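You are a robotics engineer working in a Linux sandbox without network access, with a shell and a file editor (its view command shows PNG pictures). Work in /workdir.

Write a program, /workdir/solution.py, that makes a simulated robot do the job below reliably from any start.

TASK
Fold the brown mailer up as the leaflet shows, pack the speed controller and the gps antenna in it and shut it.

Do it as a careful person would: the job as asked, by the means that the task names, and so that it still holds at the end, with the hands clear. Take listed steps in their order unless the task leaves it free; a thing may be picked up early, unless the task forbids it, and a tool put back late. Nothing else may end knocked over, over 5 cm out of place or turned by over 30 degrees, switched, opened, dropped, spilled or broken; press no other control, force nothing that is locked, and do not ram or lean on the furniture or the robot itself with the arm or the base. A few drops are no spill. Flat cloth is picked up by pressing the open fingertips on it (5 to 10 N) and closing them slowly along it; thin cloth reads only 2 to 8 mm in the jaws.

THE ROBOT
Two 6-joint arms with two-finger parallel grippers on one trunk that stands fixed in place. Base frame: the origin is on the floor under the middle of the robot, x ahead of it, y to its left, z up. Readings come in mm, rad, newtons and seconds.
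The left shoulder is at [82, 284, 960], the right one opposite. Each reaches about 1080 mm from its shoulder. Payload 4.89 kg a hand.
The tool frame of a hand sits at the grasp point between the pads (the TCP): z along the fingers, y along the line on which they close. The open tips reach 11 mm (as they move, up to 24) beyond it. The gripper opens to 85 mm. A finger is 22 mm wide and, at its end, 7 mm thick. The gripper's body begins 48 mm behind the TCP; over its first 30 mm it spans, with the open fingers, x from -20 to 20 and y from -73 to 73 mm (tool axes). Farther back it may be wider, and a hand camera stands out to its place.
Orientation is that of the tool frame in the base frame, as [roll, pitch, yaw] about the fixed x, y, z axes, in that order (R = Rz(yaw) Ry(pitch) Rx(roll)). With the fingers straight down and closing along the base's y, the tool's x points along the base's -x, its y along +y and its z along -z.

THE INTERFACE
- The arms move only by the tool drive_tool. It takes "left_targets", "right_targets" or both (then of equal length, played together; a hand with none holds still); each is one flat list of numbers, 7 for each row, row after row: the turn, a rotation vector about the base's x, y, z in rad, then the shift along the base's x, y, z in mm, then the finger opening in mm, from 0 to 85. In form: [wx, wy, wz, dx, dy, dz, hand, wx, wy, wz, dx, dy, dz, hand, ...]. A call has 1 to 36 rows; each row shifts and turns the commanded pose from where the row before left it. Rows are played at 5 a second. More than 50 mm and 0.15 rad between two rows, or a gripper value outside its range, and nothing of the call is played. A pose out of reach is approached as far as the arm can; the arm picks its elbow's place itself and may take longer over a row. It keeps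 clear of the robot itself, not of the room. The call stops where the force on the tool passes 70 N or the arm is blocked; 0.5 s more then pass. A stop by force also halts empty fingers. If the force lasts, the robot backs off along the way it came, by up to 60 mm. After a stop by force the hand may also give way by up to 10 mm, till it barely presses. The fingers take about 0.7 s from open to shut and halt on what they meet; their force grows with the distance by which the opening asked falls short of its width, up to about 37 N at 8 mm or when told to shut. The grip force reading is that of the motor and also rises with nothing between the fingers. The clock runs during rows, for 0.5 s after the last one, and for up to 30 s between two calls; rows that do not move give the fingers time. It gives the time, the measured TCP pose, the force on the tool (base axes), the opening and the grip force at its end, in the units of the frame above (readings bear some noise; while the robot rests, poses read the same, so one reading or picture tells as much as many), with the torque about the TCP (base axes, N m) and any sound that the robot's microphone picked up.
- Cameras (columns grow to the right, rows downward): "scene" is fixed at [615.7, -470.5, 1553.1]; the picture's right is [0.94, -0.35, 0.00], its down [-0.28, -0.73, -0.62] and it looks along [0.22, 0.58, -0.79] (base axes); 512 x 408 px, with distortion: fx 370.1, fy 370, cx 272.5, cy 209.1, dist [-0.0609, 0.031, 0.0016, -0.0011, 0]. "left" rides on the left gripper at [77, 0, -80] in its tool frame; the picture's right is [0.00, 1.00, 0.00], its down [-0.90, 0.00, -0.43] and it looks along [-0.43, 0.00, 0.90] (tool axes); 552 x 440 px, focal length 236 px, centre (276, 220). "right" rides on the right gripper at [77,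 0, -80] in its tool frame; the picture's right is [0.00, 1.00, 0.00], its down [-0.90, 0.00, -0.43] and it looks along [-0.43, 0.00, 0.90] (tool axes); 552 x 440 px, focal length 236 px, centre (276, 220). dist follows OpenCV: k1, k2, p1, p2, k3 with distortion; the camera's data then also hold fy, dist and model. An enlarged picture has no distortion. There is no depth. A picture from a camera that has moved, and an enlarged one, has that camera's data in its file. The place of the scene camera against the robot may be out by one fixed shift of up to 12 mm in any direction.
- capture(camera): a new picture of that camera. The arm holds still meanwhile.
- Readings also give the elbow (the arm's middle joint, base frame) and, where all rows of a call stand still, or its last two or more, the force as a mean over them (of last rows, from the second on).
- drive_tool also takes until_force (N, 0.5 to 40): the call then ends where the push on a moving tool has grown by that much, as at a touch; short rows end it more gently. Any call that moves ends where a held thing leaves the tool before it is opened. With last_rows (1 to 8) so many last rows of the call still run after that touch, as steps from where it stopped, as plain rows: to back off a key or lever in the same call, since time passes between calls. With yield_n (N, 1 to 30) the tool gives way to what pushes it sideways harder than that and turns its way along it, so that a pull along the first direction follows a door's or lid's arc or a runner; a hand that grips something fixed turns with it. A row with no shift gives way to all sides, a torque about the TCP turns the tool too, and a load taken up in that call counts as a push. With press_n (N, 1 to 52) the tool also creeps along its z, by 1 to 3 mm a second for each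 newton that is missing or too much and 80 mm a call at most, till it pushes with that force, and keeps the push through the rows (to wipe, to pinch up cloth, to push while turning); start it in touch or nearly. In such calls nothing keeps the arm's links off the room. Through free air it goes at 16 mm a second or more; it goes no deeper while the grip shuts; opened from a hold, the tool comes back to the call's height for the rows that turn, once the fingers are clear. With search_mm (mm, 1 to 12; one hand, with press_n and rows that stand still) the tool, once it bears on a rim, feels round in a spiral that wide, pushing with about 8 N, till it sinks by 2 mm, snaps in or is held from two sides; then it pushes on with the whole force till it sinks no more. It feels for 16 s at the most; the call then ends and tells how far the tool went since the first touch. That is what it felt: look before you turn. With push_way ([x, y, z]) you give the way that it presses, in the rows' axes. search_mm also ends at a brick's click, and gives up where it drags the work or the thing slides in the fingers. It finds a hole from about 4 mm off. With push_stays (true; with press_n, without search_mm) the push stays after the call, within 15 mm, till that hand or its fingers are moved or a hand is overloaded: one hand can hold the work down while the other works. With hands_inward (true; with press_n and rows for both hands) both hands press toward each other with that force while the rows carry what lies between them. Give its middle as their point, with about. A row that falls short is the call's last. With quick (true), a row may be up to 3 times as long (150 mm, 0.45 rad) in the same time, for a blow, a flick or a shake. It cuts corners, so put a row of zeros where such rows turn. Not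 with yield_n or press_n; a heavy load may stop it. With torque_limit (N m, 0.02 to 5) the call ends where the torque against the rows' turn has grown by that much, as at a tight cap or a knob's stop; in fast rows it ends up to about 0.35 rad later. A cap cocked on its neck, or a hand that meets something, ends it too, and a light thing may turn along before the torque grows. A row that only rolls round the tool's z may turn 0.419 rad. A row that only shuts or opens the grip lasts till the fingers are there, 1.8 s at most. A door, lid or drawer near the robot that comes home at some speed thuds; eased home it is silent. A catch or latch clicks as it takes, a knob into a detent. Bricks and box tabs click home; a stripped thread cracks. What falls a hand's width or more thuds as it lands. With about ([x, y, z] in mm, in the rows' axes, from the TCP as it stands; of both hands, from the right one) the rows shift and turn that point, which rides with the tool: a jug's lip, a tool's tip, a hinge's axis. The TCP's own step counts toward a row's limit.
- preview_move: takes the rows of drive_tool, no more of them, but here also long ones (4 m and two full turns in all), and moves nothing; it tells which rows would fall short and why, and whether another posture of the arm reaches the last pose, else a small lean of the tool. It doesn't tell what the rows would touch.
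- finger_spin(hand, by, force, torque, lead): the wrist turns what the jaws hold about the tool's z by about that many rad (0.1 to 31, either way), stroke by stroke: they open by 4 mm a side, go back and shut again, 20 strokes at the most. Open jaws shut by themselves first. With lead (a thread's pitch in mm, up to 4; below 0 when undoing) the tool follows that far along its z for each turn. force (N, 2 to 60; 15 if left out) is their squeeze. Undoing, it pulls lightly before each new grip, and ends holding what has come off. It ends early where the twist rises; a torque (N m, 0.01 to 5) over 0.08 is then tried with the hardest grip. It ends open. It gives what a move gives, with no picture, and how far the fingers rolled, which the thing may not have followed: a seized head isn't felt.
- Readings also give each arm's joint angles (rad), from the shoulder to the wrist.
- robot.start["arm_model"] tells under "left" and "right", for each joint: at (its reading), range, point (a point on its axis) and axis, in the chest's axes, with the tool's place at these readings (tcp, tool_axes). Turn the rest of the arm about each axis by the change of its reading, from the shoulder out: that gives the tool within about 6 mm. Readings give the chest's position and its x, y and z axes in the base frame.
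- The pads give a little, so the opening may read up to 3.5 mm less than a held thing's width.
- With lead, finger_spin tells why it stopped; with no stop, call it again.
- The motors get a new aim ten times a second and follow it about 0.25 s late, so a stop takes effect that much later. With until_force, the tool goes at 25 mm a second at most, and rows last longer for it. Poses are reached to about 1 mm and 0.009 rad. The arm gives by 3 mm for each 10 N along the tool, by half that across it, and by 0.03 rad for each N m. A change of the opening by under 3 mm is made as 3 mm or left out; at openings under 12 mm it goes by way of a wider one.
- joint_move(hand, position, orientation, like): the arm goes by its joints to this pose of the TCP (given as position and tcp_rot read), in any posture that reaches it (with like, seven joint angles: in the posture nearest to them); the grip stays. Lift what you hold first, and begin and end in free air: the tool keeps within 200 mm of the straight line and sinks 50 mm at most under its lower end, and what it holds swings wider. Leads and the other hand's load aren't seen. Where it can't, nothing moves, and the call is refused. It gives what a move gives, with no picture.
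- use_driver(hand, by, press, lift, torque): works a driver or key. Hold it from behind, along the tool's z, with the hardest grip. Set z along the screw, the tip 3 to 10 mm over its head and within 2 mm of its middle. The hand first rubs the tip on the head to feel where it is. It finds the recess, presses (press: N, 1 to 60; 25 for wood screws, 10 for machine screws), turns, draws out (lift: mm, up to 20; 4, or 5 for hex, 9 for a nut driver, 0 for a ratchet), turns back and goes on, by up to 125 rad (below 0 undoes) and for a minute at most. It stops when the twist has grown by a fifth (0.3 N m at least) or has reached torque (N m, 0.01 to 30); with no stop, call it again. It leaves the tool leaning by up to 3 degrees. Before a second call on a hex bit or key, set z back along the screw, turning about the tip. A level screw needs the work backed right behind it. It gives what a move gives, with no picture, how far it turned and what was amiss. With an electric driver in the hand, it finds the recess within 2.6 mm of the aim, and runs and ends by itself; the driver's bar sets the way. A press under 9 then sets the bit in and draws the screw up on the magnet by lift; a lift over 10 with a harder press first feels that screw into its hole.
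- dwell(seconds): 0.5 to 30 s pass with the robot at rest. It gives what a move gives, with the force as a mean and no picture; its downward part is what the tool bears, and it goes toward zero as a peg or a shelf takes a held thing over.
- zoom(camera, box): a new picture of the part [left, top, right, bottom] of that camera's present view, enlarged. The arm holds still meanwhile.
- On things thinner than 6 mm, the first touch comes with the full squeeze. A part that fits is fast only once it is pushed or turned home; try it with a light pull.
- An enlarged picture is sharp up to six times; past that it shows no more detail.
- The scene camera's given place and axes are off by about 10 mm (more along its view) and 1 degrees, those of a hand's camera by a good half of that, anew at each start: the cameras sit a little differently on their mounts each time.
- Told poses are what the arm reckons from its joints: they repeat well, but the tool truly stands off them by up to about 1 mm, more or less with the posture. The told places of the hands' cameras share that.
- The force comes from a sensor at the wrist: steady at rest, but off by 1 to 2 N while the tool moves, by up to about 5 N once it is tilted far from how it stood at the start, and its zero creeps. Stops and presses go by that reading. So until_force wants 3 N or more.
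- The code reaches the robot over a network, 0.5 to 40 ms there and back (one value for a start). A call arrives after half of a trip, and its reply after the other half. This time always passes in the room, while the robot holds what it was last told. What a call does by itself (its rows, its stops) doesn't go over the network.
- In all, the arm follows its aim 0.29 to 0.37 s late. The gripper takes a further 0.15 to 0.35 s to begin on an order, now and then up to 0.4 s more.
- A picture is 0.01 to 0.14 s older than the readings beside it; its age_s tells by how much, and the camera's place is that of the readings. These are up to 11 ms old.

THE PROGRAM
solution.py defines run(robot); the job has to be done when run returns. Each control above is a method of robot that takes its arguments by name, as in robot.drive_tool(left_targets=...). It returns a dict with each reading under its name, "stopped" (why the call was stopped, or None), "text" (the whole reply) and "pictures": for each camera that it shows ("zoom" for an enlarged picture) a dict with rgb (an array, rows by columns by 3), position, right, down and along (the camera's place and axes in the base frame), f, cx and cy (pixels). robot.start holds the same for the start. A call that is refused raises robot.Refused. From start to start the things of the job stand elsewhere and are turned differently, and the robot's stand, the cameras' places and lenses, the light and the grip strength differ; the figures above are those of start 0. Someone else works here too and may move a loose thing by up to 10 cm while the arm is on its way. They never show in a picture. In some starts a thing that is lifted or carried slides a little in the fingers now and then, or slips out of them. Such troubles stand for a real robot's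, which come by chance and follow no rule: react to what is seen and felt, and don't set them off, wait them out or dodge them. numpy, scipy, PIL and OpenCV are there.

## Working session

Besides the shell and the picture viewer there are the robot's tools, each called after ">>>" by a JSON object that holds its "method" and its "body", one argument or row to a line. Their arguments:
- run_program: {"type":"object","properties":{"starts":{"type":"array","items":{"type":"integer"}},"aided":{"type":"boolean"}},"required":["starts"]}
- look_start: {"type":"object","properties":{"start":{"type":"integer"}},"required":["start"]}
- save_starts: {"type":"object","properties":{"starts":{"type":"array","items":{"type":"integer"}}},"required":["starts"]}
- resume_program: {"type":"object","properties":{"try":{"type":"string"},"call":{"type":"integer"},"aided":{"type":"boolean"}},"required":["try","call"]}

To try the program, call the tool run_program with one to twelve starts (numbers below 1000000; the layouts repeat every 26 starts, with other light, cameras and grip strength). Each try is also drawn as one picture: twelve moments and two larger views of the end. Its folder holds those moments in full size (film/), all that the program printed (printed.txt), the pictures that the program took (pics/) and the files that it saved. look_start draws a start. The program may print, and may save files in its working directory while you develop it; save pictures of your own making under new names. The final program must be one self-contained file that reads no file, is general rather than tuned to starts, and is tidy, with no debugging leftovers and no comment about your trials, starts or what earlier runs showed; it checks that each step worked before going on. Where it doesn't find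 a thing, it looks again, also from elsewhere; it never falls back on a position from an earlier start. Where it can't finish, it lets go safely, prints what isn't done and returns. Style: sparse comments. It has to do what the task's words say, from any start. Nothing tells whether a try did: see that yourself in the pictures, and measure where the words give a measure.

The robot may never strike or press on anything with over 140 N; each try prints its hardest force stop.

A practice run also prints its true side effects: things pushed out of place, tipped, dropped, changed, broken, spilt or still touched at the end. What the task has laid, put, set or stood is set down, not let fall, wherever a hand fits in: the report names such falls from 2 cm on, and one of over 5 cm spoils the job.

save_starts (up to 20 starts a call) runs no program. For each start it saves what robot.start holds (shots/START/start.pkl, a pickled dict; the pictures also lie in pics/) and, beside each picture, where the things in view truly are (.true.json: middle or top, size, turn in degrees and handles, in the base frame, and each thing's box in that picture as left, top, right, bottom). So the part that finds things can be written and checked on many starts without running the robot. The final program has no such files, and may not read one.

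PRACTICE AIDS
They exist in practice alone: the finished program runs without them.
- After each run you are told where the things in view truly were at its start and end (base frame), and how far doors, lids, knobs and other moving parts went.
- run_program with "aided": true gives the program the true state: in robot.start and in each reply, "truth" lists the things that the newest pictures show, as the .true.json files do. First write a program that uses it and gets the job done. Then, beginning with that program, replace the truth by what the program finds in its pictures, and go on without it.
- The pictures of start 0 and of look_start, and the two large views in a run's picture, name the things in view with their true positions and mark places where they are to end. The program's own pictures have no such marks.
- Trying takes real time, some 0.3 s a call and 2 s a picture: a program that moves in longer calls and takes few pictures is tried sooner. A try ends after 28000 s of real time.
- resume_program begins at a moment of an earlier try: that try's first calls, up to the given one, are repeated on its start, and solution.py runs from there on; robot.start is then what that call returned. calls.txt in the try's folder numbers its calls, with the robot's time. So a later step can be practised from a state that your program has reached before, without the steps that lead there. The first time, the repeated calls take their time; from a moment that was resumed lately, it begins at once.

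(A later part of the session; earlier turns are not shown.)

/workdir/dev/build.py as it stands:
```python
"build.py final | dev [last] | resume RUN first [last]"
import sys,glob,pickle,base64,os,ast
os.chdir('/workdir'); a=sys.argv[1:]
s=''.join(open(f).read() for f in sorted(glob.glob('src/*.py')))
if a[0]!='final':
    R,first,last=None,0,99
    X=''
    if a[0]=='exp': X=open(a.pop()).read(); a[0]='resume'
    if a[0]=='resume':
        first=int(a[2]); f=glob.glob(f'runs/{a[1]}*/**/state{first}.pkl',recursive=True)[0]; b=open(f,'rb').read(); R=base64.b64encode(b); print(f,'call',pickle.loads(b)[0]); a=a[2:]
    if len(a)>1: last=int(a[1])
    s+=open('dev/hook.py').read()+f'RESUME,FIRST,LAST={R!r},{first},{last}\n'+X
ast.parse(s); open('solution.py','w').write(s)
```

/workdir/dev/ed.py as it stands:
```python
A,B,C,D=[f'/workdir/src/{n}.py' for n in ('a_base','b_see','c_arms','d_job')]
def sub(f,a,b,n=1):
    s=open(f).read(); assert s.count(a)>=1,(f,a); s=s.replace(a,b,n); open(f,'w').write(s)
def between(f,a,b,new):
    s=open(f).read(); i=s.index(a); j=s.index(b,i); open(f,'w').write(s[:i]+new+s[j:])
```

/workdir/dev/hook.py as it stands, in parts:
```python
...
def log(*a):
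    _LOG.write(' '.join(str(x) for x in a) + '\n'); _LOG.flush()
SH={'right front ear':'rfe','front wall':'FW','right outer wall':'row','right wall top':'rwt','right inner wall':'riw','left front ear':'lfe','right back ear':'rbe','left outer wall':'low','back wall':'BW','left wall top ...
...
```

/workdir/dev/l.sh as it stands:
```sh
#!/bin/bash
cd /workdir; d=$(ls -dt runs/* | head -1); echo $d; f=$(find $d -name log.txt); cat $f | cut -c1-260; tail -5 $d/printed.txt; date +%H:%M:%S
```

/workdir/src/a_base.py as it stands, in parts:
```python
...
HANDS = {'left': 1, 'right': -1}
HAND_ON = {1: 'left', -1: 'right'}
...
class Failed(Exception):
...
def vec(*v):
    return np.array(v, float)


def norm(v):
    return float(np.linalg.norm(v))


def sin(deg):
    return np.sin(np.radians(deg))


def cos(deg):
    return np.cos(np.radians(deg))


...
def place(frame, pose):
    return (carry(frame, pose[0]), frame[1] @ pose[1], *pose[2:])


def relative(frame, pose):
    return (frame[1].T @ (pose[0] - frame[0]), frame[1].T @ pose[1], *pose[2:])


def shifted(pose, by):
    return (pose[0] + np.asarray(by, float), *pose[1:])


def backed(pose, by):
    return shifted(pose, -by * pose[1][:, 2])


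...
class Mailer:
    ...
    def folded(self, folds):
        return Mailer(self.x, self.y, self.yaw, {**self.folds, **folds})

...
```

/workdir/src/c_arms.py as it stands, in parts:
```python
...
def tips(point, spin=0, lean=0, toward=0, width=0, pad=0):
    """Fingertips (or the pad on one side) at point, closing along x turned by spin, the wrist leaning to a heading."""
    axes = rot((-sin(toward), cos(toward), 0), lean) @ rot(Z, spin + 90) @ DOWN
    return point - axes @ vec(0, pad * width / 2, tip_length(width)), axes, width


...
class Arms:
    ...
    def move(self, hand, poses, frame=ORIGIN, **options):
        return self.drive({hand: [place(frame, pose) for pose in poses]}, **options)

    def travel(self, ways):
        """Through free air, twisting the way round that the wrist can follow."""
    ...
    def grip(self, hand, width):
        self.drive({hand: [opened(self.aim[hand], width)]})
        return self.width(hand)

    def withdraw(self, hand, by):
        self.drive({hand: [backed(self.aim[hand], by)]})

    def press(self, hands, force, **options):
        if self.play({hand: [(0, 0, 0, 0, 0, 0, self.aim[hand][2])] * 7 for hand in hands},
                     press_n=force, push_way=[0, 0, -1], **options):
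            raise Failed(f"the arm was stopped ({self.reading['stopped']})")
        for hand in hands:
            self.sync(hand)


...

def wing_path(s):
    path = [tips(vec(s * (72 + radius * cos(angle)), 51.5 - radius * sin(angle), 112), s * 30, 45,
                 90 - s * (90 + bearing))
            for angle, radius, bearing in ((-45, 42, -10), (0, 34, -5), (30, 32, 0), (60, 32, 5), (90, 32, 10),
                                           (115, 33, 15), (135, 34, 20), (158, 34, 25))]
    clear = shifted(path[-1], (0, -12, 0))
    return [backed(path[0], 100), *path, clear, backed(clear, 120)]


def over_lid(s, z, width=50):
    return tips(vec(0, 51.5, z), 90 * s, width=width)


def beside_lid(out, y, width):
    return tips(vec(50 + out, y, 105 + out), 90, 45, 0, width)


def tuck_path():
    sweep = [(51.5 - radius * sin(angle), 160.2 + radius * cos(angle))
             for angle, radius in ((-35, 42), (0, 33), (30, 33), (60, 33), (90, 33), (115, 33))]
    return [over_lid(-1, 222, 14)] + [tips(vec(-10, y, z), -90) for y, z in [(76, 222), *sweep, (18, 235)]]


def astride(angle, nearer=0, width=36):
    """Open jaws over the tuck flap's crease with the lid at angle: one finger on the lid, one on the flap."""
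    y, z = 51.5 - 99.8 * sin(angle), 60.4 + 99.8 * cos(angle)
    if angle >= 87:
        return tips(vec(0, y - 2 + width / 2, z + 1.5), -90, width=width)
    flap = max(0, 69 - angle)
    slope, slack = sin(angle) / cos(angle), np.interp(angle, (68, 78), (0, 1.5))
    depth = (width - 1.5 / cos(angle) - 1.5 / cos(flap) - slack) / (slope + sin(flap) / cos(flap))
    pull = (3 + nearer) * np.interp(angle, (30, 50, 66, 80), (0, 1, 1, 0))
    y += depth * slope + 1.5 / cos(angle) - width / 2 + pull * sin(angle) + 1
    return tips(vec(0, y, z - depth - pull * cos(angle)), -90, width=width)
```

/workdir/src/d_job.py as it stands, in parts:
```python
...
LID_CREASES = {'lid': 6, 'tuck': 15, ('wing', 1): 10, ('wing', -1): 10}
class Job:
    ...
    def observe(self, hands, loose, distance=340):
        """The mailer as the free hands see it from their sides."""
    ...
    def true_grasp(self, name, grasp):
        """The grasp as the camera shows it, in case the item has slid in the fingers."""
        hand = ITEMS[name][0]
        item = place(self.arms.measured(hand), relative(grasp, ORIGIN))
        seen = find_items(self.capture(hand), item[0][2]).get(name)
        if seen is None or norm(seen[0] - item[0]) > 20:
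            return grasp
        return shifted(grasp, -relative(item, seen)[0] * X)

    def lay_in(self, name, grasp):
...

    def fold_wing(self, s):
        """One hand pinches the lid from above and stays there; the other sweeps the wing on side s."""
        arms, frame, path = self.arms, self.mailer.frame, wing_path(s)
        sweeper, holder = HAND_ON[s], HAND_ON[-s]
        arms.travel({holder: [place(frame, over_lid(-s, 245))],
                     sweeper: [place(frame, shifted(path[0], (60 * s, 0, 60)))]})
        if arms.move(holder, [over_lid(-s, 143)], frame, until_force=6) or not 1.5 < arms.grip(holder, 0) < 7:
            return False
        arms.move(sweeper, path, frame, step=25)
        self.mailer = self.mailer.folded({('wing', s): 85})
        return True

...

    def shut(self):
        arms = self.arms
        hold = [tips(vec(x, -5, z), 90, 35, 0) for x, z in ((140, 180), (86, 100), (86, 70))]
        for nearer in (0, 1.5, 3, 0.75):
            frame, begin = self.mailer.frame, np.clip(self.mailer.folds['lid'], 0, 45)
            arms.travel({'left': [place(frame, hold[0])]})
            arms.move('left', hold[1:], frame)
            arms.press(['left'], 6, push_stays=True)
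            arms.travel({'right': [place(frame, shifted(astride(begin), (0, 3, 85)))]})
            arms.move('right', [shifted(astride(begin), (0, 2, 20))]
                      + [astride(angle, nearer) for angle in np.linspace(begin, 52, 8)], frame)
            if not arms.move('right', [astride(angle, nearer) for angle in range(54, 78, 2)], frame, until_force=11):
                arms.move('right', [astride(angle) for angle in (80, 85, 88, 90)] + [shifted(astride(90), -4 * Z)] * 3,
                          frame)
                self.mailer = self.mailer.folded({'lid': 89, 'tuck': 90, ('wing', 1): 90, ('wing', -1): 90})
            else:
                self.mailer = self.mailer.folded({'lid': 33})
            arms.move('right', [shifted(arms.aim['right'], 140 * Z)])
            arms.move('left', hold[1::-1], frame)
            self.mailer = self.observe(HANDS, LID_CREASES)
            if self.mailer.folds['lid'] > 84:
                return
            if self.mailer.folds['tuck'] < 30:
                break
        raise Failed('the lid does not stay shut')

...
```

>>> {"method": "run_program", "body": {
  "starts": [0,24,23],
  "aided": true
}}

```text
start 0: the program ran to its end; ended at 464 s after 227 calls; force stops 0; side effects: none; picture: runs/041_start0/film.png
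truly, at the start (base frame, mm): brown mailer middle [807.0, 227.0, 741.0], turned -158.0 degrees; speed controller middle [946.0, 401.0, 748.0], turned 38.0 degrees; brown mailer inside top [809.0, 223.0, 743.0], turned -158.0 degrees; gps antenna middle [826.0, -288.0, 748.0], turned -12.0 degrees; brown mailer right front ear middle [682.0, 261.0, 741.0], turned to -0.0 degrees (shut 90.0, open 0.0); brown mailer front wall middle [776.0, 301.0, 741.0], turned to 0.0 degrees (shut 90.0, open 0.0); brown mailer right outer wall middle [703.0, 184.0, 741.0], turned to -0.0 degrees (shut 90.0, open 0.0); brown mailer right wall top middle [672.0, 171.0, 741.0], turned to -0.0 degrees (shut 90.0, open 0.0); brown mailer right inner wall middle [643.0, 159.0, 741.0], turned to -0.0 degrees (shut 90.0, open 0.0); brown mailer left front ear middle [871.0, 339.0, 741.0], turned to -0.0 degrees (shut 90.0, open 0.0); brown mailer right back ear middle [743.0, 114.0, 741.0], turned to 0.0 degrees (shut 90.0, open 0.0); brown mailer left outer wall middle [912.0, 270.0, 741.0], turned to -0.0 degrees (shut 90.0, open 0.0); brown mailer back wall middle [838.0, 152.0, 741.0], turned to -0.0 degrees (shut 90.0, open 0.0); brown mailer left wall top middle [942.0, 282.0, 741.0], turned to -0.0 degrees (shut 90.0, open 0.0); brown mailer left inner wall middle [972.0, 295.0, 741.0], turned to -0.0 degrees (shut 90.0, open 0.0); brown mailer left back ear middle [932.0, 192.0, 741.0], turned to 0.0 degrees (shut 90.0, open 0.0)
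truly, at the end (base frame, mm): brown mailer left wall top middle [747.0, -86.0, 801.0], turned to 80.0 degrees (shut 90.0, open 0.0); brown mailer right wall top middle [746.0, 75.0, 801.0], turned to 83.1 degrees (shut 90.0, open 0.0); brown mailer left lid wing middle [746.0, -78.0, 778.0], turned to 89.0 degrees (shut 90.0, open 0.0); brown mailer right lid wing middle [746.0, 62.0, 778.0], turned to 100.9 degrees (shut 90.0, open 0.0); brown mailer left outer wall middle [747.0, -89.0, 771.0], turned to 89.6 degrees (shut 90.0, open 0.0); brown mailer left inner wall middle [747.0, -82.0, 773.0], turned to 99.2 degrees (shut 90.0, open 0.0); brown mailer right outer wall middle [746.0, 78.0, 771.0], turned to 89.6 degrees (shut 90.0, open 0.0); brown mailer right inner wall middle [746.0, 71.0, 773.0], turned to 96.2 degrees (shut 90.0, open 0.0); brown mailer lid middle [746.0, -6.0, 799.0], turned to 90.4 degrees (shut 90.0, open 0.0); brown mailer back wall middle [696.0, -6.0, 771.0], turned to 91.1 degrees (shut 90.0, open 0.0); brown mailer front wall middle [798.0, -5.0, 771.0], turned to 89.3 degrees (shut 90.0, open 0.0)
truly, parts that move: brown mailer right front ear turns from 90 (shut) to 0 (open) degrees: -0 at the start, -0 to 90 on the way, 89.4 at the end; brown mailer front wall turns from 90 (shut) to 0 (open) degrees: 0 at the start, -1 to 118.3 on the way, 89.3 at the end; brown mailer right outer wall turns from 90 (shut) to 0 (open) degrees: -0 at the start, -1.7 to 90.4 on the way, 89.6 at the end; brown mailer right wall top turns from 90 (shut) to 0 (open) degrees: -0 at the start, -0 to 99 on the way, 83.1 at the end; brown mailer right inner wall turns from 90 (shut) to 0 (open) degrees: -0 at the start, -0 to 110.9 on the way, 96.2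 at the end; brown mailer left front ear turns from 90 (shut) to 0 (open) degrees: -0 at the start, -0 to 90 on the way, 89.4 at the end; brown mailer right back ear turns from 90 (shut) to 0 (open) degrees: 0 at the start, 0 to 90 on the way, 89.5 at the end; brown mailer left outer wall turns from 90 (shut) to 0 (open) degrees: -0 at the start, -0.9 to 90.4 on the way, 89.6 at the end
The mailer is packed and shut.

start 24: the program ran to its end; ended at 491 s after 244 calls; force stops 0; side effects: none; picture: runs/041_start24/film.png
truly, at the start (base frame, mm): brown mailer middle [768.0, 89.0, 741.0], turned -33.0 degrees; speed controller middle [659.0, 389.0, 748.0], turned 140.0 degrees; brown mailer inside top [770.0, 92.0, 743.0], turned -33.0 degrees; gps antenna middle [869.0, -314.0, 748.0], turned -164.0 degrees; brown mailer left lid wing middle [777.0, 274.0, 741.0], turned to 0.0 degrees (shut 90.0, open 0.0); brown mailer left back ear middle [725.0, 211.0, 741.0], turned to 0.0 degrees (shut 90.0, open 0.0); brown mailer left inner wall middle [619.0, 186.0, 741.0], turned to -0.0 degrees (shut 90.0, open 0.0); brown mailer left wall top middle [646.0, 168.0, 741.0], turned to -0.0 degrees (shut 90.0, open 0.0); brown mailer left outer wall middle [673.0, 150.0, 741.0], turned to -0.0 degrees (shut 90.0, open 0.0); brown mailer right front ear middle [811.0, -34.0, 741.0], turned to -0.0 degrees (shut 90.0, open 0.0); brown mailer lid middle [855.0, 223.0, 741.0], turned to -0.0 degrees (shut 90.0, open 0.0); brown mailer front wall middle [724.0, 21.0, 741.0], turned to 0.0 degrees (shut 90.0, open 0.0); brown mailer back wall middle [812.0, 157.0, 741.0], turned to -0.0 degrees (shut 90.0, open 0.0); brown mailer tuck flap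 middle [896.0, 287.0, 741.0], turned to -0.0 degrees (shut 90.0, open 0.0); brown mailer left front ear middle [639.0, 78.0, 741.0], turned to -0.0 degrees (shut 90.0, open 0.0); brown mailer right outer wall middle [863.0, 27.0, 741.0], turned to -0.0 degrees (shut 90.0, open 0.0)
truly, at the end (base frame, mm): brown mailer right wall top middle [715.0, 81.0, 801.0], turned to 82.3 degrees (shut 90.0, open 0.0); brown mailer left wall top middle [716.0, -80.0, 801.0], turned to 80.7 degrees (shut 90.0, open 0.0); brown mailer left lid wing middle [714.0, -72.0, 777.0], turned to 89.0 degrees (shut 90.0, open 0.0); brown mailer right lid wing middle [714.0, 68.0, 778.0], turned to 101.4 degrees (shut 90.0, open 0.0); brown mailer right outer wall middle [715.0, 84.0, 771.0], turned to 89.6 degrees (shut 90.0, open 0.0); brown mailer left outer wall middle [716.0, -83.0, 771.0], turned to 89.6 degrees (shut 90.0, open 0.0); brown mailer right inner wall middle [715.0, 77.0, 773.0], turned to 97.0 degrees (shut 90.0, open 0.0); brown mailer left inner wall middle [716.0, -76.0, 773.0], turned to 98.5 degrees (shut 90.0, open 0.0); brown mailer lid middle [715.0, 0.0, 799.0], turned to 91.2 degrees (shut 90.0, open 0.0); brown mailer back wall middle [664.0, 0.0, 771.0], turned to 91.0 degrees (shut 90.0, open 0.0); brown mailer front wall middle [767.0, 1.0, 771.0], turned to 89.4 degrees (shut 90.0, open 0.0); leaflet middle [1069.0, -35.0, 873.0], turned -109.0 degrees
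truly, parts that move: brown mailer left lid wing turns from 90 (shut) to 0 (open) degrees: 0 at the start, -1.3 to 89 on the way, 89 at the end; brown mailer left back ear turns from 90 (shut) to 0 (open) degrees: 0 at the start, 0 to 90 on the way, 89.5 at the end; brown mailer left inner wall turns from 90 (shut) to 0 (open) degrees: -0 at the start, -0 to 108.9 on the way, 98.5 at the end; brown mailer left wall top turns from 90 (shut) to 0 (open) degrees: -0 at the start, -0.1 to 99.3 on the way, 80.7 at the end; brown mailer left outer wall turns from 90 (shut) to 0 (open) degrees: -0 at the start, -0.4 to 90.4 on the way, 89.6 at the end; brown mailer right front ear turns from 90 (shut) to 0 (open) degrees: -0 at the start, -0 to 90 on the way, 89.4 at the end; brown mailer lid turns from 90 (shut) to 0 (open) degrees: -0 at the start, -1.2 to 91.2 on the way, 91.2 at the end; brown mailer front wall turns from 90 (shut) to 0 (open) degrees: 0 at the start, -1.3 to 118.1 on the way, 89.4 at the end
The mailer is packed and shut.

start 23: the program ran to its end; ended at 429 s after 212 calls; force stops 0; side effects: none; picture: runs/041_start23/film.png
truly, at the start (base frame, mm): brown mailer middle [732.0, -55.0, 741.0], turned -127.0 degrees; speed controller middle [842.0, 370.0, 748.0], turned 103.0 degrees; brown mailer inside top [735.0, -58.0, 743.0], turned -127.0 degrees; gps antenna middle [670.0, -286.0, 748.0], turned -105.0 degrees; brown mailer right inner wall middle [624.0, -197.0, 741.0], turned to -0.0 degrees (shut 90.0, open 0.0); brown mailer right wall top middle [643.0, -172.0, 741.0], turned to -0.0 degrees (shut 90.0, open 0.0); brown mailer right back ear middle [733.0, -185.0, 741.0], turned to 0.0 degrees (shut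 90.0, open 0.0); brown mailer right outer wall middle [663.0, -145.0, 741.0], turned to -0.0 degrees (shut 90.0, open 0.0); brown mailer left front ear middle [730.0, 74.0, 741.0], turned to -0.0 degrees (shut 90.0, open 0.0); brown mailer right lid wing middle [803.0, -227.0, 741.0], turned to 0.0 degrees (shut 90.0, open 0.0); brown mailer right front ear middle [606.0, -89.0, 741.0], turned to -0.0 degrees (shut 90.0, open 0.0); brown mailer left inner wall middle [839.0, 86.0, 741.0], turned to -0.0 degrees (shut 90.0, open 0.0); brown mailer left wall top middle [820.0, 61.0, 741.0], turned to -0.0 degrees (shut 90.0, open 0.0); brown mailer left outer wall middle [800.0, 35.0, 741.0], turned to -0.0 degrees (shut 90.0, open 0.0); brown mailer front wall middle [667.0, -7.0, 741.0], turned to 0.0 degrees (shut 90.0, open 0.0); brown mailer back wall middle [796.0, -105.0, 741.0], turned to -0.0 degrees (shut 90.0, open 0.0)
truly, at the end (base frame, mm): brown mailer right wall top middle [713.0, 78.0, 801.0], turned to 82.1 degrees (shut 90.0, open 0.0); brown mailer left wall top middle [715.0, -83.0, 801.0], turned to 80.6 degrees (shut 90.0, open 0.0); brown mailer right lid wing middle [712.0, 65.0, 778.0], turned to 101.5 degrees (shut 90.0, open 0.0); brown mailer left lid wing middle [714.0, -75.0, 777.0], turned to 89.0 degrees (shut 90.0, open 0.0); brown mailer right outer wall middle [713.0, 81.0, 771.0], turned to 89.6 degrees (shut 90.0, open 0.0); brown mailer right inner wall middle [713.0, 74.0, 773.0], turned to 97.2 degrees (shut 90.0, open 0.0); brown mailer left outer wall middle [715.0, -86.0, 771.0], turned to 89.6 degrees (shut 90.0, open 0.0); brown mailer left inner wall middle [715.0, -79.0, 773.0], turned to 98.6 degrees (shut 90.0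, open 0.0); brown mailer lid middle [714.0, -3.0, 799.0], turned to 90.8 degrees (shut 90.0, open 0.0); brown mailer back wall middle [663.0, -3.0, 771.0], turned to 91.0 degrees (shut 90.0, open 0.0); brown mailer front wall middle [766.0, -2.0, 771.0], turned to 89.4 degrees (shut 90.0, open 0.0); leaflet middle [1113.0, -115.0, 873.0], turned -105.0 degrees
truly, parts that move: brown mailer right inner wall turns from 90 (shut) to 0 (open) degrees: -0 at the start, -0 to 104.5 on the way, 97.2 at the end; brown mailer right wall top turns from 90 (shut) to 0 (open) degrees: -0 at the start, -0.1 to 99.3 on the way, 82.1 at the end; brown mailer right back ear turns from 90 (shut) to 0 (open) degrees: 0 at the start, 0 to 90 on the way, 89.5 at the end; brown mailer right outer wall turns from 90 (shut) to 0 (open) degrees: -0 at the start, -1.9 to 90.4 on the way, 89.6 at the end; brown mailer left front ear turns from 90 (shut) to 0 (open) degrees: -0 at the start, -0 to 89.9 on the way, 89.4 at the end; brown mailer right lid wing turns from 90 (shut) to 0 (open) degrees: 0 at the start, 0 to 172 on the way, 101.5 at the end; brown mailer right front ear turns from 90 (shut) to 0 (open) degrees: -0 at the start, -0 to 90 on the way, 89.4 at the end; brown mailer left inner wall turns from 90 (shut) to 0 (open) degrees: -0 at the start, -0 to 108.7 on the way, 98.6 at the end
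The mailer is packed and shut.
```

```bash
cd /workdir && cat > dev/g.sh <<'EOF'
#!/bin/bash
# g.sh RUN from to : compact log between steps
f=$(ls -d /workdir/runs/$1* | head -1)/log.txt
sed -n "/== step ${2:-0}/,/== step ${3:-100}/p" $f | sed -E 's/<[a-z_]+:[0-9]+//; s/; the commanded pose is now the measured one//; s/(observe|look|rest):[0-9]+ .*w=8[0-9.]+ *$//' | awk '{$1=$1};NF>2' | cut -c1-${W:-190}
EOF
chmod +x dev/g.sh; for d in runs/041*; do echo $d; grep -h "FAILED\|END\|!!" $d/log.txt | grep -v TOUCH | cut -c1-170; done
```

```text
runs/041_start0
[109] 235s roll_side:948<fold_left_side:966  lF=[-3  0 -2] w=10.8 M(754 -20 793 y89 t89) FW=88 BW=89 !! stopped in row 7 (left hand): the held thing left the tool; the co
[114] 242s roll_side:948<fold_left_side:966  lF=[-5  0 -3] w=11.2 M(756 -20 793 y89 t90) rwt=82 riw=97 !! heard: click
[140] 303s roll_side:947<fold_right_side:982  rF=[ 1  1 -1] w=11.2  lwt=71 liw=109 !! stopped in row 4 (right hand): the held thing left the tool; the commanded pose is n
[141] 305s roll_side:948<fold_right_side:982  rF=[-4  0 -1] w=11.5 M(769 33 795 y93 t90) rwt=82 riw=98 lwt=80 liw=101 !! heard: click
END 227 463.8
runs/041_start23
[91] 201s roll_side:947<fold_left_side:966  lF=[ 0 -1 -2] w=10.9 M(719 -19 793 y90 t87) rwt=79 riw=100 !! stopped in row 4 (left hand): the held thing left the tool; the 
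[92] 203s roll_side:948<fold_left_side:966  lF=[-2  0 -3] w=11.2 M(721 -19 793 y90 t89) rwt=81 riw=98 !! heard: click
[119] 264s roll_side:948<fold_right_side:982  rF=[ 1 -3  0] w=10.9 M(729 31 795 y92 t89) lwt=80 liw=100 !! heard: click
[206] 422s shut:1098  rF=[ 0 -1  2] w=35.6  LID=85 TF=94 !! stopped in row 4 (right hand): the held thing left the tool; the commanded pose is now the measured one
END 212 428.8
runs/041_start24
[116] 246s roll_side:948<fold_left_side:966  lF=[-3  0  1] w=10.1 M(721 -23 793 y90 t88) rwt=83 riw=98 !! heard: click
[143] 305s roll_side:948<fold_right_side:982  rF=[-3  2  0] w=11.6 M(730 33 795 y93 t90) lwt=80 liw=100 !! heard: click
[161] 341s lay_in:1020<pack_item:1037  lF=[0 0 0] w=26.4  spe[707, 311, 748] !! stopped in row 17 (left hand): the held thing left the tool; the commanded pose is now the
[238] 485s shut:1098  rF=[-1 -1  2] w=35.9  LID=85 TF=94 !! stopped in row 4 (right hand): the held thing left the tool; the commanded pose is now the measured one
END 244 490.7
```

```bash
cd /workdir && cp -r src src_v2 && dev/g.sh 041_start24 5 100 | sed -n '1,200p' | grep -v "pick:\|travel" | cut -c1-150
```

```text
== step 5 pack the items after call 150 edge 581.2007234907196
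SEE[153] observe:686 2 713.6 1.6 y92.0 a=0.81 {'lid': 0} err [-0.4 0.6 0. ]
[154] 326s pack_item:1036 lF=[ 0 -1 0] w=85.1 rF=[0 0 0] w=85.1
ITEM[156] {'spe': array([0.9, 0.1])}
[161] 341s lay_in:1020 lF=[0 0 0] w=26.4 spe[707, 311, 748] !! stopped in row 17 (left hand): the held thing left the tool
[162] 343s lay_in:1020 lF=[0 0 0] w=26.4
[163] 344s pack_item:1038 lF=[0 0 0] w=85.1
[165] 346s pack_item:1040 lF=[ 0 -1 0] w=85.1
[166] 348s find_item:703 lF=[ 1 -2 0] w=85.1
ITEM[167] {'spe': array([-1.2, 0.6])}
[168] 350s pack_item:1036 lF=[ 0 -1 1] w=85.1 rF=[1 0 0] w=85.1
ITEM[170] {'spe': array([-0.9, -0.3])}
[175] 369s lay_in:1020 lF=[ 0 1 -1] w=38.0 spe[729, 237, 768]
SEE[177] observe:686 1 714.3 3.0 y91.9 a=0.96 {'lid': 0} err [ 0.3 2. -0.1]
ITEM[179] {'spe': array([1., 4.])}
[180] 375s lay_in:1027 lF=[ 0 1 -2] w=38.0 spe[710, 37, 822]
[181] 379s set_down:753 lF=[ 0 -1 -1] w=38.0 spe[710, 37, 755] !! TOUCH
[182] 380s set_down:756 lF=[ 0 -1 -1] w=45.2 spe[710, 37, 751]
[183] 381s set_down:758 lF=[ 0 0 -2] w=45.2
[184] 382s pack_item:1038 lF=[ 0 0 -1] w=85.1
ITEM[185] {'spe': array([-0.7, 0.1])}
[186] 384s pack_item:1040 lF=[ 0 -1 0] w=85.1
[187] 387s pack_item:1036 lF=[ 0 -1 1] w=85.1 rF=[0 0 0] w=85.1
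ITEM[189] {'gps': array([0.5, 0.5])}
[194] 402s lay_in:1020 rF=[ 0 -1 0] w=52.1 gps[747, -230, 768]
SEE[196] observe:686 1 712.8 -1.0 y91.7 a=0.92 {'lid': 0} err [-1.2 -2. -0.3]
ITEM[198] {'gps': array([1.6, 0.9])}
[199] 409s lay_in:1027 rF=[ 0 0 -1] w=52.1 gps[717, -35, 825]
[200] 413s set_down:753 rF=[ 0 -1 1] w=52.1 gps[717, -35, 756] !! TOUCH
[201] 415s set_down:756 rF=[0 0 0] w=59.3 M(714 0 741 y92 t0) gps[717, -35, 751]
[202] 416s set_down:758 rF=[ 0 -1 0] w=59.3
[203] 418s pack_item:1038 rF=[ 0 -1 -1] w=85.1
ITEM[204] {'gps': array([-0.8, 1.3]), 'spe': array([-0.1, -0.9])}
[205] 420s pack_item:1040 rF=[ 1 0 -1] w=85.1
== step 6 fold the flaps of the lid after call 205 edge 581.2007234907196
SEE[208] observe:686 2 713.9 1.0 y92.4 a=0.80 {'lid': 0, 'tuck': -1, ('wing', 1): 2, ('wing', -1): -3} err [-0.1 1. 0.4]
[209] 425s fold_wing:1055 lF=[ 0 -1 0] w=50.0 rF=[ 0 -1 1] w=0.0
[210] 430s fold_wing:1057 lF=[ 0 -1 2] w=50.0
[211] 432s fold_wing:1057 lF=[ 0 -1 2] w=3.2 M(714 1 741 y92 t0)
[212] 437s fold_wing:1059 rF=[-1 -2 2] w=0.0 M(714 1 741 y93 t0) lw=85
[213] 438s fold_flaps:1082 lF=[0 0 2] w=50.0
[214] 440s fold_flaps:1083 lF=[ 0 -1 -1] w=50.0
SEE[217] observe:686 2 713.1 1.0 y93.0 a=0.81 {'lid': 1, 'tuck': -2, ('wing', 1): 2, ('wing', -1): 79} err [-0.9 0. 0. ]
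[218] 445s fold_wing:1055 lF=[0 0 2] w=0.0 rF=[0 0 0] w=50.0
[219] 449s fold_wing:1057 rF=[ 1 -1 2] w=50.0
[220] 451s fold_wing:1057 rF=[ 1 -1 3] w=3.2 M(713 1 741 y93 t0)
[221] 456s fold_wing:1059 lF=[0 1 1] w=0.0 M(713 1 742 y93 t0) rw=85
[222] 459s fold_tuck:1066 lF=[-1 1 1] w=45.2 M(713 1 741 y93 t0)
[223] 461s fold_tuck:1067 lF=[0 0 1] w=6.8 rw=172
[224] 462s fold_tuck:1068 lF=[0 0 2] w=6.8
[225] 466s fold_tuck:1069 rF=[ 0 0 -1] w=0.0 M(711 0 741 y91 t0) TF=50 spe[708, 36, 751] gps[713, -35, 751]
[226] 468s fold_tuck:1071 lF=[-1 0 1] w=45.6 M(717 1 741 y91 t0) rw=102 spe[713, 38, 751] gps[718, -34, 751]
[227] 469s fold_flaps:1082 rF=[0 0 0] w=50.0
[228] 470s fold_flaps:1083 rF=[ 0 0 -1] w=50.0
SEE[231] observe:686 2 716.3 1.0 y91.3 a=0.89 {'lid': 0, 'tuck': 51, ('wing', 1): 94, ('wing', -1): 78} err [-0.7 0. 0.3]
== step 7 shut the lid after call 231 edge 581.2007234907196
[232] 474s shut:1091 lF=[-1 0 2] w=0.0
[233] 475s shut:1092 lF=[-1 1 1] w=0.0
[234] 477s shut:1093 lF=[-1 0 2] w=0.0
[235] 478s shut:1094 rF=[ 0 -1 0] w=35.9
[236] 481s shut:1095 rF=[ 2 -1 7] w=37.2 BW=91 lw=88 LID=46 TF=111
[237] 484s shut:1097 rF=[0 0 4] w=36.9 M(716 1 741 y91 t0) liw=98 LID=73 TF=102
[238] 485s shut:1098 rF=[-1 -1 2] w=35.9 LID=85 TF=94 !! stopped in row 4 (right hand): the held thing left the tool
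[239] 486s shut:1098 rF=[ 0 -1 4] w=35.9 LID=91 TF=89
[240] 488s shut:1103 rF=[0 0 0] w=35.9 M(715 0 741 y90 t0) gps[716, -35, 751]
[241] 489s shut:1104 lF=[-1 0 0] w=0.0
SEE[244] observe:686 2 715.2 0.6 y90.7 a=0.74 {'lid': 89, 'tuck': 90, ('wing', 1): 90, ('wing', -1): 90} err [0.2 0.6 0.7]
END 244 490.7
```

```bash
cd /workdir
cat > dev/x3.py <<'EOF'
def experiment(job):
    arms=job.arms
    def st(k=''): log('     ',k,{SH[k]:SPY.T[k]['now'] for k in ('right wall top','right inner wall','left wall top','left inner wall','lid','right lid wing','left lid wing','tuck flap')})
    job.mailer=job.observe(HANDS,LID_CREASES); frame=job.mailer.frame; st()
    hold=[tips(vec(x,-5,z),90,35,0) for x,z in ((140,180),(84,100),(84,70))]
    arms.travel({'left':[place(frame,hold[0])]}); arms.move('left',hold[1:],frame)
    for f in (20,40):
        arms.press(['left'],f); st(f)
    arms.move('left',hold[1::-1],frame); st()
    job.fold_wing(-1); arms.grip('left',50); arms.move('left',[over_lid(1,245)],frame)
    job.mailer=job.observe(HANDS,LID_CREASES); frame=job.mailer.frame
    def bl(out,w): return tips(vec(55+out,51.5,108+out),90,45,0,w)
    arms.travel({'left':[place(frame,bl(90,30))],'right':[place(frame,tuck_path()[1])]})
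    arms.move('left',[bl(0,30)],frame); arms.grip('left',0)
    arms.move('right',tuck_path()[2:],frame,step=25); st('tuck')
    arms.travel({'right':[place(frame,tips(vec(-45,-65,200),-90,width=30)),place(frame,tips(vec(-45,-51.5,80),-90,width=20))]})
    arms.move('right',[tips(vec(-45,-51.5,35),-90,width=20)],frame); arms.grip('right',0)
    arms.move('left',[bl(0,30),bl(0,30),bl(90,30)],frame)
    path=[shifted(p,(0,0,-22)) for p in wing_path(1)]
    arms.travel({'left':[place(frame,path[0])]})
    for part in (path[1:4],path[4:6],path[6:8],path[8:]):
        arms.move('left',part,frame,step=25); st()
    arms.grip('right',20); arms.withdraw('right',100); st()
EOF
python3 dev/build.py exp 041_start23 6 dev/x3.py
```

```text
runs/041_start23/state6.pkl call 173
```

>>> {"method": "resume_program", "body": {
  "try": "041_start23",
  "call": 173,
  "aided": true
}}

```text
start 23: the program ran to its end; ended at 410 s after 32 calls; force stops 0; side effects: none; picture: runs/042_start23/film.png
truly, at the start (base frame, mm): brown mailer middle [732.0, -55.0, 741.0], turned -127.0 degrees; speed controller middle [842.0, 370.0, 748.0], turned 103.0 degrees; brown mailer inside top [735.0, -58.0, 743.0], turned -127.0 degrees; gps antenna middle [670.0, -286.0, 748.0], turned -105.0 degrees; brown mailer right inner wall middle [624.0, -197.0, 741.0], turned to -0.0 degrees (shut 90.0, open 0.0); brown mailer right wall top middle [643.0, -172.0, 741.0], turned to -0.0 degrees (shut 90.0, open 0.0); brown mailer right back ear middle [733.0, -185.0, 741.0], turned to 0.0 degrees (shut 90.0, open 0.0); brown mailer right outer wall middle [663.0, -145.0, 741.0], turned to -0.0 degrees (shut 90.0, open 0.0); brown mailer left front ear middle [730.0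, 74.0, 741.0], turned to -0.0 degrees (shut 90.0, open 0.0); brown mailer right lid wing middle [803.0, -227.0, 741.0], turned to 0.0 degrees (shut 90.0, open 0.0); brown mailer right front ear middle [606.0, -89.0, 741.0], turned to -0.0 degrees (shut 90.0, open 0.0); brown mailer left inner wall middle [839.0, 86.0, 741.0], turned to -0.0 degrees (shut 90.0, open 0.0); brown mailer left wall top middle [820.0, 61.0, 741.0], turned to -0.0 degrees (shut 90.0, open 0.0); brown mailer left outer wall middle [800.0, 35.0, 741.0], turned to -0.0 degrees (shut 90.0, open 0.0); brown mailer front wall middle [667.0, -7.0, 741.0], turned to 0.0 degrees (shut 90.0, open 0.0); brown mailer back wall middle [796.0, -105.0, 741.0], turned to -0.0 degrees (shut 90.0, open 0.0)
truly, at the end (base frame, mm): brown mailer middle [715.0, -3.0, 741.0], turned 93.0 degrees; speed controller middle [714.0, 31.0, 751.0], turned 3.0 degrees; brown mailer inside top [711.0, -3.0, 743.0], turned 93.0 degrees; gps antenna middle [716.0, -38.0, 751.0], turned 62.0 degrees; brown mailer left lid wing middle [687.0, -78.0, 851.0], turned to 84.8 degrees (shut 90.0, open 0.0); brown mailer tuck flap middle [679.0, -5.0, 917.0], turned to 50.2 degrees (shut 90.0, open 0.0); brown mailer right lid wing middle [678.0, 71.0, 851.0], turned to 81.1 degrees (shut 90.0, open 0.0); brown mailer left wall top middle [720.0, -83.0, 801.0], turned to 80.4 degrees (shut 90.0, open 0.0); brown mailer lid middle [661.0, -5.0, 850.0], turned to -1.4 degrees (shut 90.0, open 0.0); brown mailer left front ear middle [749.0, -81.0, 770.0], turned to 89.5 degrees (shut 90.0, open 0.0); brown mailer front wall middle [767.0, 0.0, 771.0], turned to 90.1 degrees (shut 90.0, open 0.0); brown mailer left inner wall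 middle [719.0, -79.0, 773.0], turned to 98.8 degrees (shut 90.0, open 0.0); brown mailer right wall top middle [711.0, 78.0, 801.0], turned to 82.3 degrees (shut 90.0, open 0.0); brown mailer left outer wall middle [720.0, -86.0, 771.0], turned to 89.6 degrees (shut 90.0, open 0.0); brown mailer left back ear middle [690.0, -84.0, 770.0], turned to 89.4 degrees (shut 90.0, open 0.0); brown mailer right outer wall middle [711.0, 81.0, 771.0], turned to 89.6 degrees (shut 90.0, open 0.0)
truly, parts that move: brown mailer right inner wall turns from 90 (shut) to 0 (open) degrees: -0 at the start, -0 to 104.5 on the way, 97 at the end; brown mailer right wall top turns from 90 (shut) to 0 (open) degrees: -0 at the start, -0.1 to 99.3 on the way, 82.3 at the end; brown mailer right back ear turns from 90 (shut) to 0 (open) degrees: 0 at the start, 0 to 90 on the way, 89.4 at the end; brown mailer right outer wall turns from 90 (shut) to 0 (open) degrees: -0 at the start, -1.9 to 90.4 on the way, 89.6 at the end; brown mailer left front ear turns from 90 (shut) to 0 (open) degrees: -0 at the start, -0 to 89.9 on the way, 89.5 at the end; brown mailer right lid wing turns from 90 (shut) to 0 (open) degrees: 0 at the start, -1.5 to 148.6 on the way, 81.1 at the end; brown mailer right front ear turns from 90 (shut) to 0 (open) degrees: -0 at the start, -0 to 90 on the way, 89.4 at the end; brown mailer left inner wall turns from 90 (shut) to 0 (open) degrees: -0 at the start, -0 to 108.7 on the way, 98.8 at the end
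The mailer is packed and shut.
```

```bash
cd /workdir && dev/l.sh | cut -c1-150 | sed -E 's/<?experiment:[0-9]*//'
```

```text
runs/042_start23
== step 99 exp after call 0 edge 581.3316334820632
[1] 356s observe:684  lF=[ 0  1 -1] w=84.8 rF=[ 0 -1  0] w=85.1 M(715 -1 741 y92 t0) row=90 rwt=82 riw=97 rbe=89 low=90 lwt=80 liw=99 
   SEE[3] observe:686 2 714.6 -0.4 y92.3  a=0.90 {'lid': -1, 'tuck': 0, ('wing', 1): 2, ('wing', -1): -2} err [-0.4  0.6  0.3] 
   SEE[3] observe:689 2 714.6 -0.3 y92.3  a=0.90 {'lid': -1, 'tuck': 0, ('wing', 1): 2, ('wing', -1): -2} err [-0.4  0.7  0.3] 
       {'rwt': 81.8, 'riw': 97.4, 'lwt': 80.2, 'liw': 99.0, 'LID': -0.1, 'rw': 1.4, 'lw': -1.2, 'TF': 0.2}
[4] 358s   lF=[ 0  1 -1] w=0.0  rfe=89
[5] 360s   lF=[0 0 0] w=0.0  FW=89 BW=89
[6] 362s   lF=[-2  3 18] w=0.0 
      20 {'rwt': 81.9, 'riw': 97.4, 'lwt': 80.2, 'liw': 99.0, 'LID': -0.9, 'rw': -1.5, 'lw': -1.2, 'TF': 0.2}
[7] 364s   lF=[-6  8 39] w=0.0 
      40 {'rwt': 81.9, 'riw': 97.4, 'lwt': 80.2, 'liw': 99.0, 'LID': -0.9, 'rw': -1.5, 'lw': -1.2, 'TF': 0.2}
[8] 365s   lF=[ 0  0 -1] w=0.0 M(715 -3 741 y92 t0) spe[713, 31, 751] gps[715, -38, 751]
       {'rwt': 82.0, 'riw': 97.2, 'lwt': 80.2, 'liw': 99.0, 'LID': -0.9, 'rw': -1.5, 'lw': -1.2, 'TF': 0.2}
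[9] 368s fold_wing:1055  lF=[ 0  0 -1] w=50.5 rF=[0 0 0] w=0.0 
[10] 372s fold_wing:1057  lF=[0 0 0] w=50.5 
[11] 374s fold_wing:1057  lF=[0 0 0] w=2.6 M(716 -3 742 y93 t0)
[12] 380s fold_wing:1059  rF=[-1  0 -1] w=0.0 M(715 -3 742 y92 t0) lw=85
[13] 381s   lF=[0 0 0] w=50.5 M(715 -3 741 y92 t0)
[14] 382s   lF=[0 0 0] w=50.5  lfe=89
[15] 385s observe:684  lF=[0 0 0] w=85.1 rF=[0 0 0] w=85.1 
   SEE[17] observe:686 2 715.1 -4.1 y92.8  a=0.90 {'lid': 1, 'tuck': -1, ('wing', 1): -1, ('wing', -1): 79} err [ 0.1 -1.1  0.8] 
[18] 387s   lF=[ 0  0 -1] w=30.4 rF=[ 0 -1  0] w=0.0 
[19] 388s   lF=[ 0  1 -1] w=30.4 
[20] 390s   lF=[ 0  1 -1] w=2.6 M(715 -3 741 y93 t0)
[21] 393s   rF=[ 0 -1 -1] w=0.0 M(715 -2 741 y93 t0) TF=51
      tuck {'rwt': 82.0, 'riw': 97.2, 'lwt': 80.2, 'liw': 99.0, 'LID': 0.1, 'rw': 0.1, 'lw': 84.9, 'TF': 50.6}
[22] 395s   rF=[ 0 -1  0] w=20.1 
[23] 396s   rF=[ 0 -1 -1] w=20.1 M(715 -3 742 y93 t0)
[24] 397s   rF=[0 0 0] w=2.6 M(715 -2 742 y93 t0)
[25] 399s   lF=[ 0  0 -2] w=30.0 M(715 -3 742 y93 t0)
[26] 401s   lF=[ 0  0 -1] w=0.0 
[27] 403s   lF=[-3  2 -2] w=0.0 M(716 -2 743 y92 t1) FW=91 rw=37 spe[716, 31, 752] gps[717, -38, 752]
       {'rwt': 82.3, 'riw': 97.0, 'lwt': 80.4, 'liw': 98.8, 'LID': 0.1, 'rw': 36.8, 'lw': 84.8, 'TF': 50.3}
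[28] 404s   lF=[-1  3 -1] w=0.0 M(715 -4 742 y93 t1) rw=108 spe[714, 29, 752]
       {'rwt': 82.3, 'riw': 97.0, 'lwt': 80.4, 'liw': 98.8, 'LID': 0.1, 'rw': 108.3, 'lw': 84.8, 'TF': 50.3}
[29] 406s   lF=[1 3 0] w=0.0 M(715 -3 741 y94 t0) LID=-2 rw=149
       {'rwt': 82.3, 'riw': 97.0, 'lwt': 80.4, 'liw': 98.8, 'LID': -1.7, 'rw': 148.6, 'lw': 84.8, 'TF': 50.3}
[30] 408s   lF=[ 0  1 -1] w=0.0 M(715 -3 742 y93 t0) rw=81 spe[714, 31, 751]
       {'rwt': 82.3, 'riw': 97.0, 'lwt': 80.4, 'liw': 98.8, 'LID': -1.4, 'rw': 81.2, 'lw': 84.8, 'TF': 50.3}
[31] 409s   rF=[0 0 0] w=20.1 M(715 -3 741 y93 t0)
[32] 410s   rF=[1 0 0] w=20.1 
       {'rwt': 82.3, 'riw': 97.0, 'lwt': 80.4, 'liw': 98.8, 'LID': -1.4, 'rw': 81.1, 'lw': 84.8, 'TF': 50.2}
END 32 410.3
The mailer is packed and shut.
18:27:49
```

```bash
cd /workdir && python3 - <<'EOF'
exec(open('/workdir/dev/ed.py').read())
between(C,'def wing_path','def astride','''def wing_path(s):
    """Low down, where the push does not bend the lid."""
    path = [tips(vec(s * (72 + radius * cos(angle)), 51.5 - radius * sin(angle), z), s * 30, 45,
                 90 - s * (90 + bearing))
            for angle, radius, z, bearing in ((-45, 42, 90, -10), (0, 34, 90, -5), (30, 32, 90, 0), (60, 32, 90, 5),
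                                              (90, 32, 91, 10), (115, 33, 94, 15), (135, 34, 97, 20),
                                              (160, 34, 98, 25), (160, 34, 98, 25))]
    clear = shifted(path[-1], (0, -12, 0))
    return [backed(path[0], 100), *path, clear, backed(clear, 120)]


def tuck_path():
    sweep = [(51.5 - radius * sin(angle), 160.2 + radius * cos(angle))
             for angle, radius in ((-35, 42), (0, 33), (30, 33), (60, 33), (90, 33), (115, 33), (115, 33))]
    return [tips(vec(-10, y, z), -90) for y, z in [(80, 235), *sweep, (18, 235)]]


''')
between(D,'    def fold_wing(','    def shut(','''    def sweep(self, holder, pinch, sweeper, path):
        """One hand pinches the card while the other runs along path."""
        arms, frame = self.arms, self.mailer.frame
        arms.travel({holder: [place(frame, backed(pinch, 170)), place(frame, backed(pinch, 85))],
                     sweeper: [place(frame, shifted(path[0], 50 * Z))]})
        if not arms.move(holder, [pinch], frame, until_force=6) and 1.5 < arms.grip(holder, 0) < 7:
            arms.move(sweeper, path, frame, step=25)
        arms.grip(holder, pinch[2])
        arms.withdraw(holder, 170)

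    def fold_flaps(self):
        flaps = [('tuck', 55, ('left', tips(vec(55, 51.5, 108), 90, 45, 0, 30), 'right', tuck_path()))]
        flaps += [(('wing', s), 85, (HAND_ON[-s], tips(vec(-45 * s, -51.5, 35), -90 * s, width=22),
                                     HAND_ON[s], wing_path(s))) for s in (1, -1)]
        self.mailer = self.observe(HANDS, LID_CREASES)
        for name, angle, hands in flaps:
            for _ in range(3):
                self.sweep(*hands)
                self.mailer = self.mailer.folded({name: angle})
                self.mailer = self.observe(HANDS, LID_CREASES)
                if self.mailer.folds[name] > angle - 14:
                    break
            else:
                raise Failed('a flap of the lid does not stay folded')

''')
sub(D,'''        if seen is None or norm(seen[0] - item[0]) > 20:
            return grasp
        return shifted(grasp, -relative(item, seen)[0] * X)
''','''        slid = relative(item, seen)[0][0] if seen else 0
        return shifted(grasp, -slid * X) if 5 < abs(slid) < 25 else grasp
''')
EOF
python3 dev/mock.py q; python3 dev/mock.py f 0 24 | grep -v "hand-table"; python3 dev/build.py resume 041_start23 6
```

```text
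time 322 calls 152 pics 37
time 342 calls 157 pics 39
find_blank:664 hand-hand n= 1 min 14 @ 0
raise_front:867 left travel-mailer n= 2 min 6 @ 0
change_hands:969 right travel-mailer n= 2 min 4 @ 0
lay_in:1020 left travel-mailer n= 2 min 7 @ 24
lay_in:1020 right travel-mailer n= 2 min 12 @ 0
sweep:1047 right travel-mailer n= 2 min 8 @ 24
sweep:1047 left travel-mailer n= 2 min 8 @ 24
fold_ears:920 left leaflet n= 1 min -30 @ 24
fold_ears:921 left leaflet n= 1 min -36 @ 24
runs/041_start23/state6.pkl call 173
```

```bash
cd /workdir && python3 - <<'EOF'
exec(open('/workdir/dev/ed.py').read())
sub(D,'''        arms.travel({holder: [place(frame, backed(pinch, 170)), place(frame, backed(pinch, 85))],
                     sweeper: [place(frame, shifted(path[0], 50 * Z))]})
''','''        near = backed(pinch, 85)
        far = shifted(near, (70 * HANDS[holder], -20, 70))
        arms.travel({holder: [place(frame, far), place(frame, near)], sweeper: [place(frame, shifted(path[0], 50 * Z))]})
''')
sub(D,"        arms.withdraw(holder, 170)\n","        arms.move(holder, [near, far], frame)\n")
EOF
python3 dev/mock.py f 0 24 | grep "sweep\|observe\|shut"; python3 dev/build.py resume 041_start23 6
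```

```text
sweep:1049 right travel-mailer n= 2 min 8 @ 24
sweep:1049 left travel-mailer n= 2 min 8 @ 24
runs/041_start23/state6.pkl call 173
```

>>> {"method": "resume_program", "body": {
  "try": "041_start23",
  "call": 173,
  "aided": true
}}

```text
start 23: the program ran to its end; ended at 431 s after 42 calls; force stops 0; side effects: none; picture: runs/043_start23/film.png
truly, at the start (base frame, mm): brown mailer middle [732.0, -55.0, 741.0], turned -127.0 degrees; speed controller middle [842.0, 370.0, 748.0], turned 103.0 degrees; brown mailer inside top [735.0, -58.0, 743.0], turned -127.0 degrees; gps antenna middle [670.0, -286.0, 748.0], turned -105.0 degrees; brown mailer right inner wall middle [624.0, -197.0, 741.0], turned to -0.0 degrees (shut 90.0, open 0.0); brown mailer right wall top middle [643.0, -172.0, 741.0], turned to -0.0 degrees (shut 90.0, open 0.0); brown mailer right back ear middle [733.0, -185.0, 741.0], turned to 0.0 degrees (shut 90.0, open 0.0); brown mailer right outer wall middle [663.0, -145.0, 741.0], turned to -0.0 degrees (shut 90.0, open 0.0); brown mailer left front ear middle [730.0, 74.0, 741.0], turned to -0.0 degrees (shut 90.0, open 0.0); brown mailer right lid wing middle [803.0, -227.0, 741.0], turned to 0.0 degrees (shut 90.0, open 0.0); brown mailer right front ear middle [606.0, -89.0, 741.0], turned to -0.0 degrees (shut 90.0, open 0.0); brown mailer left inner wall middle [839.0, 86.0, 741.0], turned to -0.0 degrees (shut 90.0, open 0.0); brown mailer left wall top middle [820.0, 61.0, 741.0], turned to -0.0 degrees (shut 90.0, open 0.0); brown mailer left outer wall middle [800.0, 35.0, 741.0], turned to -0.0 degrees (shut 90.0, open 0.0); brown mailer front wall middle [667.0, -7.0, 741.0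], turned to 0.0 degrees (shut 90.0, open 0.0); brown mailer back wall middle [796.0, -105.0, 741.0], turned to -0.0 degrees (shut 90.0, open 0.0)
truly, at the end (base frame, mm): brown mailer right wall top middle [710.0, 77.0, 800.0], turned to 94.0 degrees (shut 90.0, open 0.0); brown mailer left wall top middle [720.0, -83.0, 800.0], turned to 94.1 degrees (shut 90.0, open 0.0); brown mailer right lid wing middle [709.0, 69.0, 777.0], turned to 88.9 degrees (shut 90.0, open 0.0); brown mailer left lid wing middle [719.0, -75.0, 777.0], turned to 88.9 degrees (shut 90.0, open 0.0); brown mailer right outer wall middle [710.0, 80.0, 771.0], turned to 89.5 degrees (shut 90.0, open 0.0); brown mailer left outer wall middle [720.0, -86.0, 771.0], turned to 89.6 degrees (shut 90.0, open 0.0); brown mailer right inner wall middle [710.0, 73.0, 771.0], turned to 85.3 degrees (shut 90.0, open 0.0); brown mailer left inner wall middle [720.0, -79.0, 771.0], turned to 85.1 degrees (shut 90.0, open 0.0); brown mailer lid middle [715.0, -3.0, 799.0], turned to 90.8 degrees (shut 90.0, open 0.0); brown mailer back wall middle [664.0, -6.0, 771.0], turned to 91.0 degrees (shut 90.0, open 0.0); brown mailer front wall middle [767.0, 0.0, 771.0], turned to 89.3 degrees (shut 90.0, open 0.0); leaflet middle [1113.0, -115.0, 873.0], turned -105.0 degrees
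truly, parts that move: brown mailer right inner wall turns from 90 (shut) to 0 (open) degrees: -0 at the start, -0 to 97.4 on the way, 85.3 at the end; brown mailer right wall top turns from 90 (shut) to 0 (open) degrees: -0 at the start, -0 to 94.1 on the way, 94 at the end; brown mailer right back ear turns from 90 (shut) to 0 (open) degrees: 0 at the start, 0 to 89.4 on the way, 89.4 at the end; brown mailer right outer wall turns from 90 (shut) to 0 (open) degrees: -0 at the start, -0 to 90.4 on the way, 89.5 at the end; brown mailer left front ear turns from 90 (shut) to 0 (open) degrees: -0 at the start, -0 to 89.5 on the way, 89.4 at the end; brown mailer right lid wing turns from 90 (shut) to 0 (open) degrees: 0 at the start, 0 to 89.1 on the way, 88.9 at the end; brown mailer right front ear turns from 90 (shut) to 0 (open) degrees: -0 at the start, -0 to 90 on the way, 89.4 at the end; brown mailer left inner wall turns from 90 (shut) to 0 (open) degrees: -0 at the start, -0 to 99 on the way, 85.1 at the end
The mailer is packed and shut.
```

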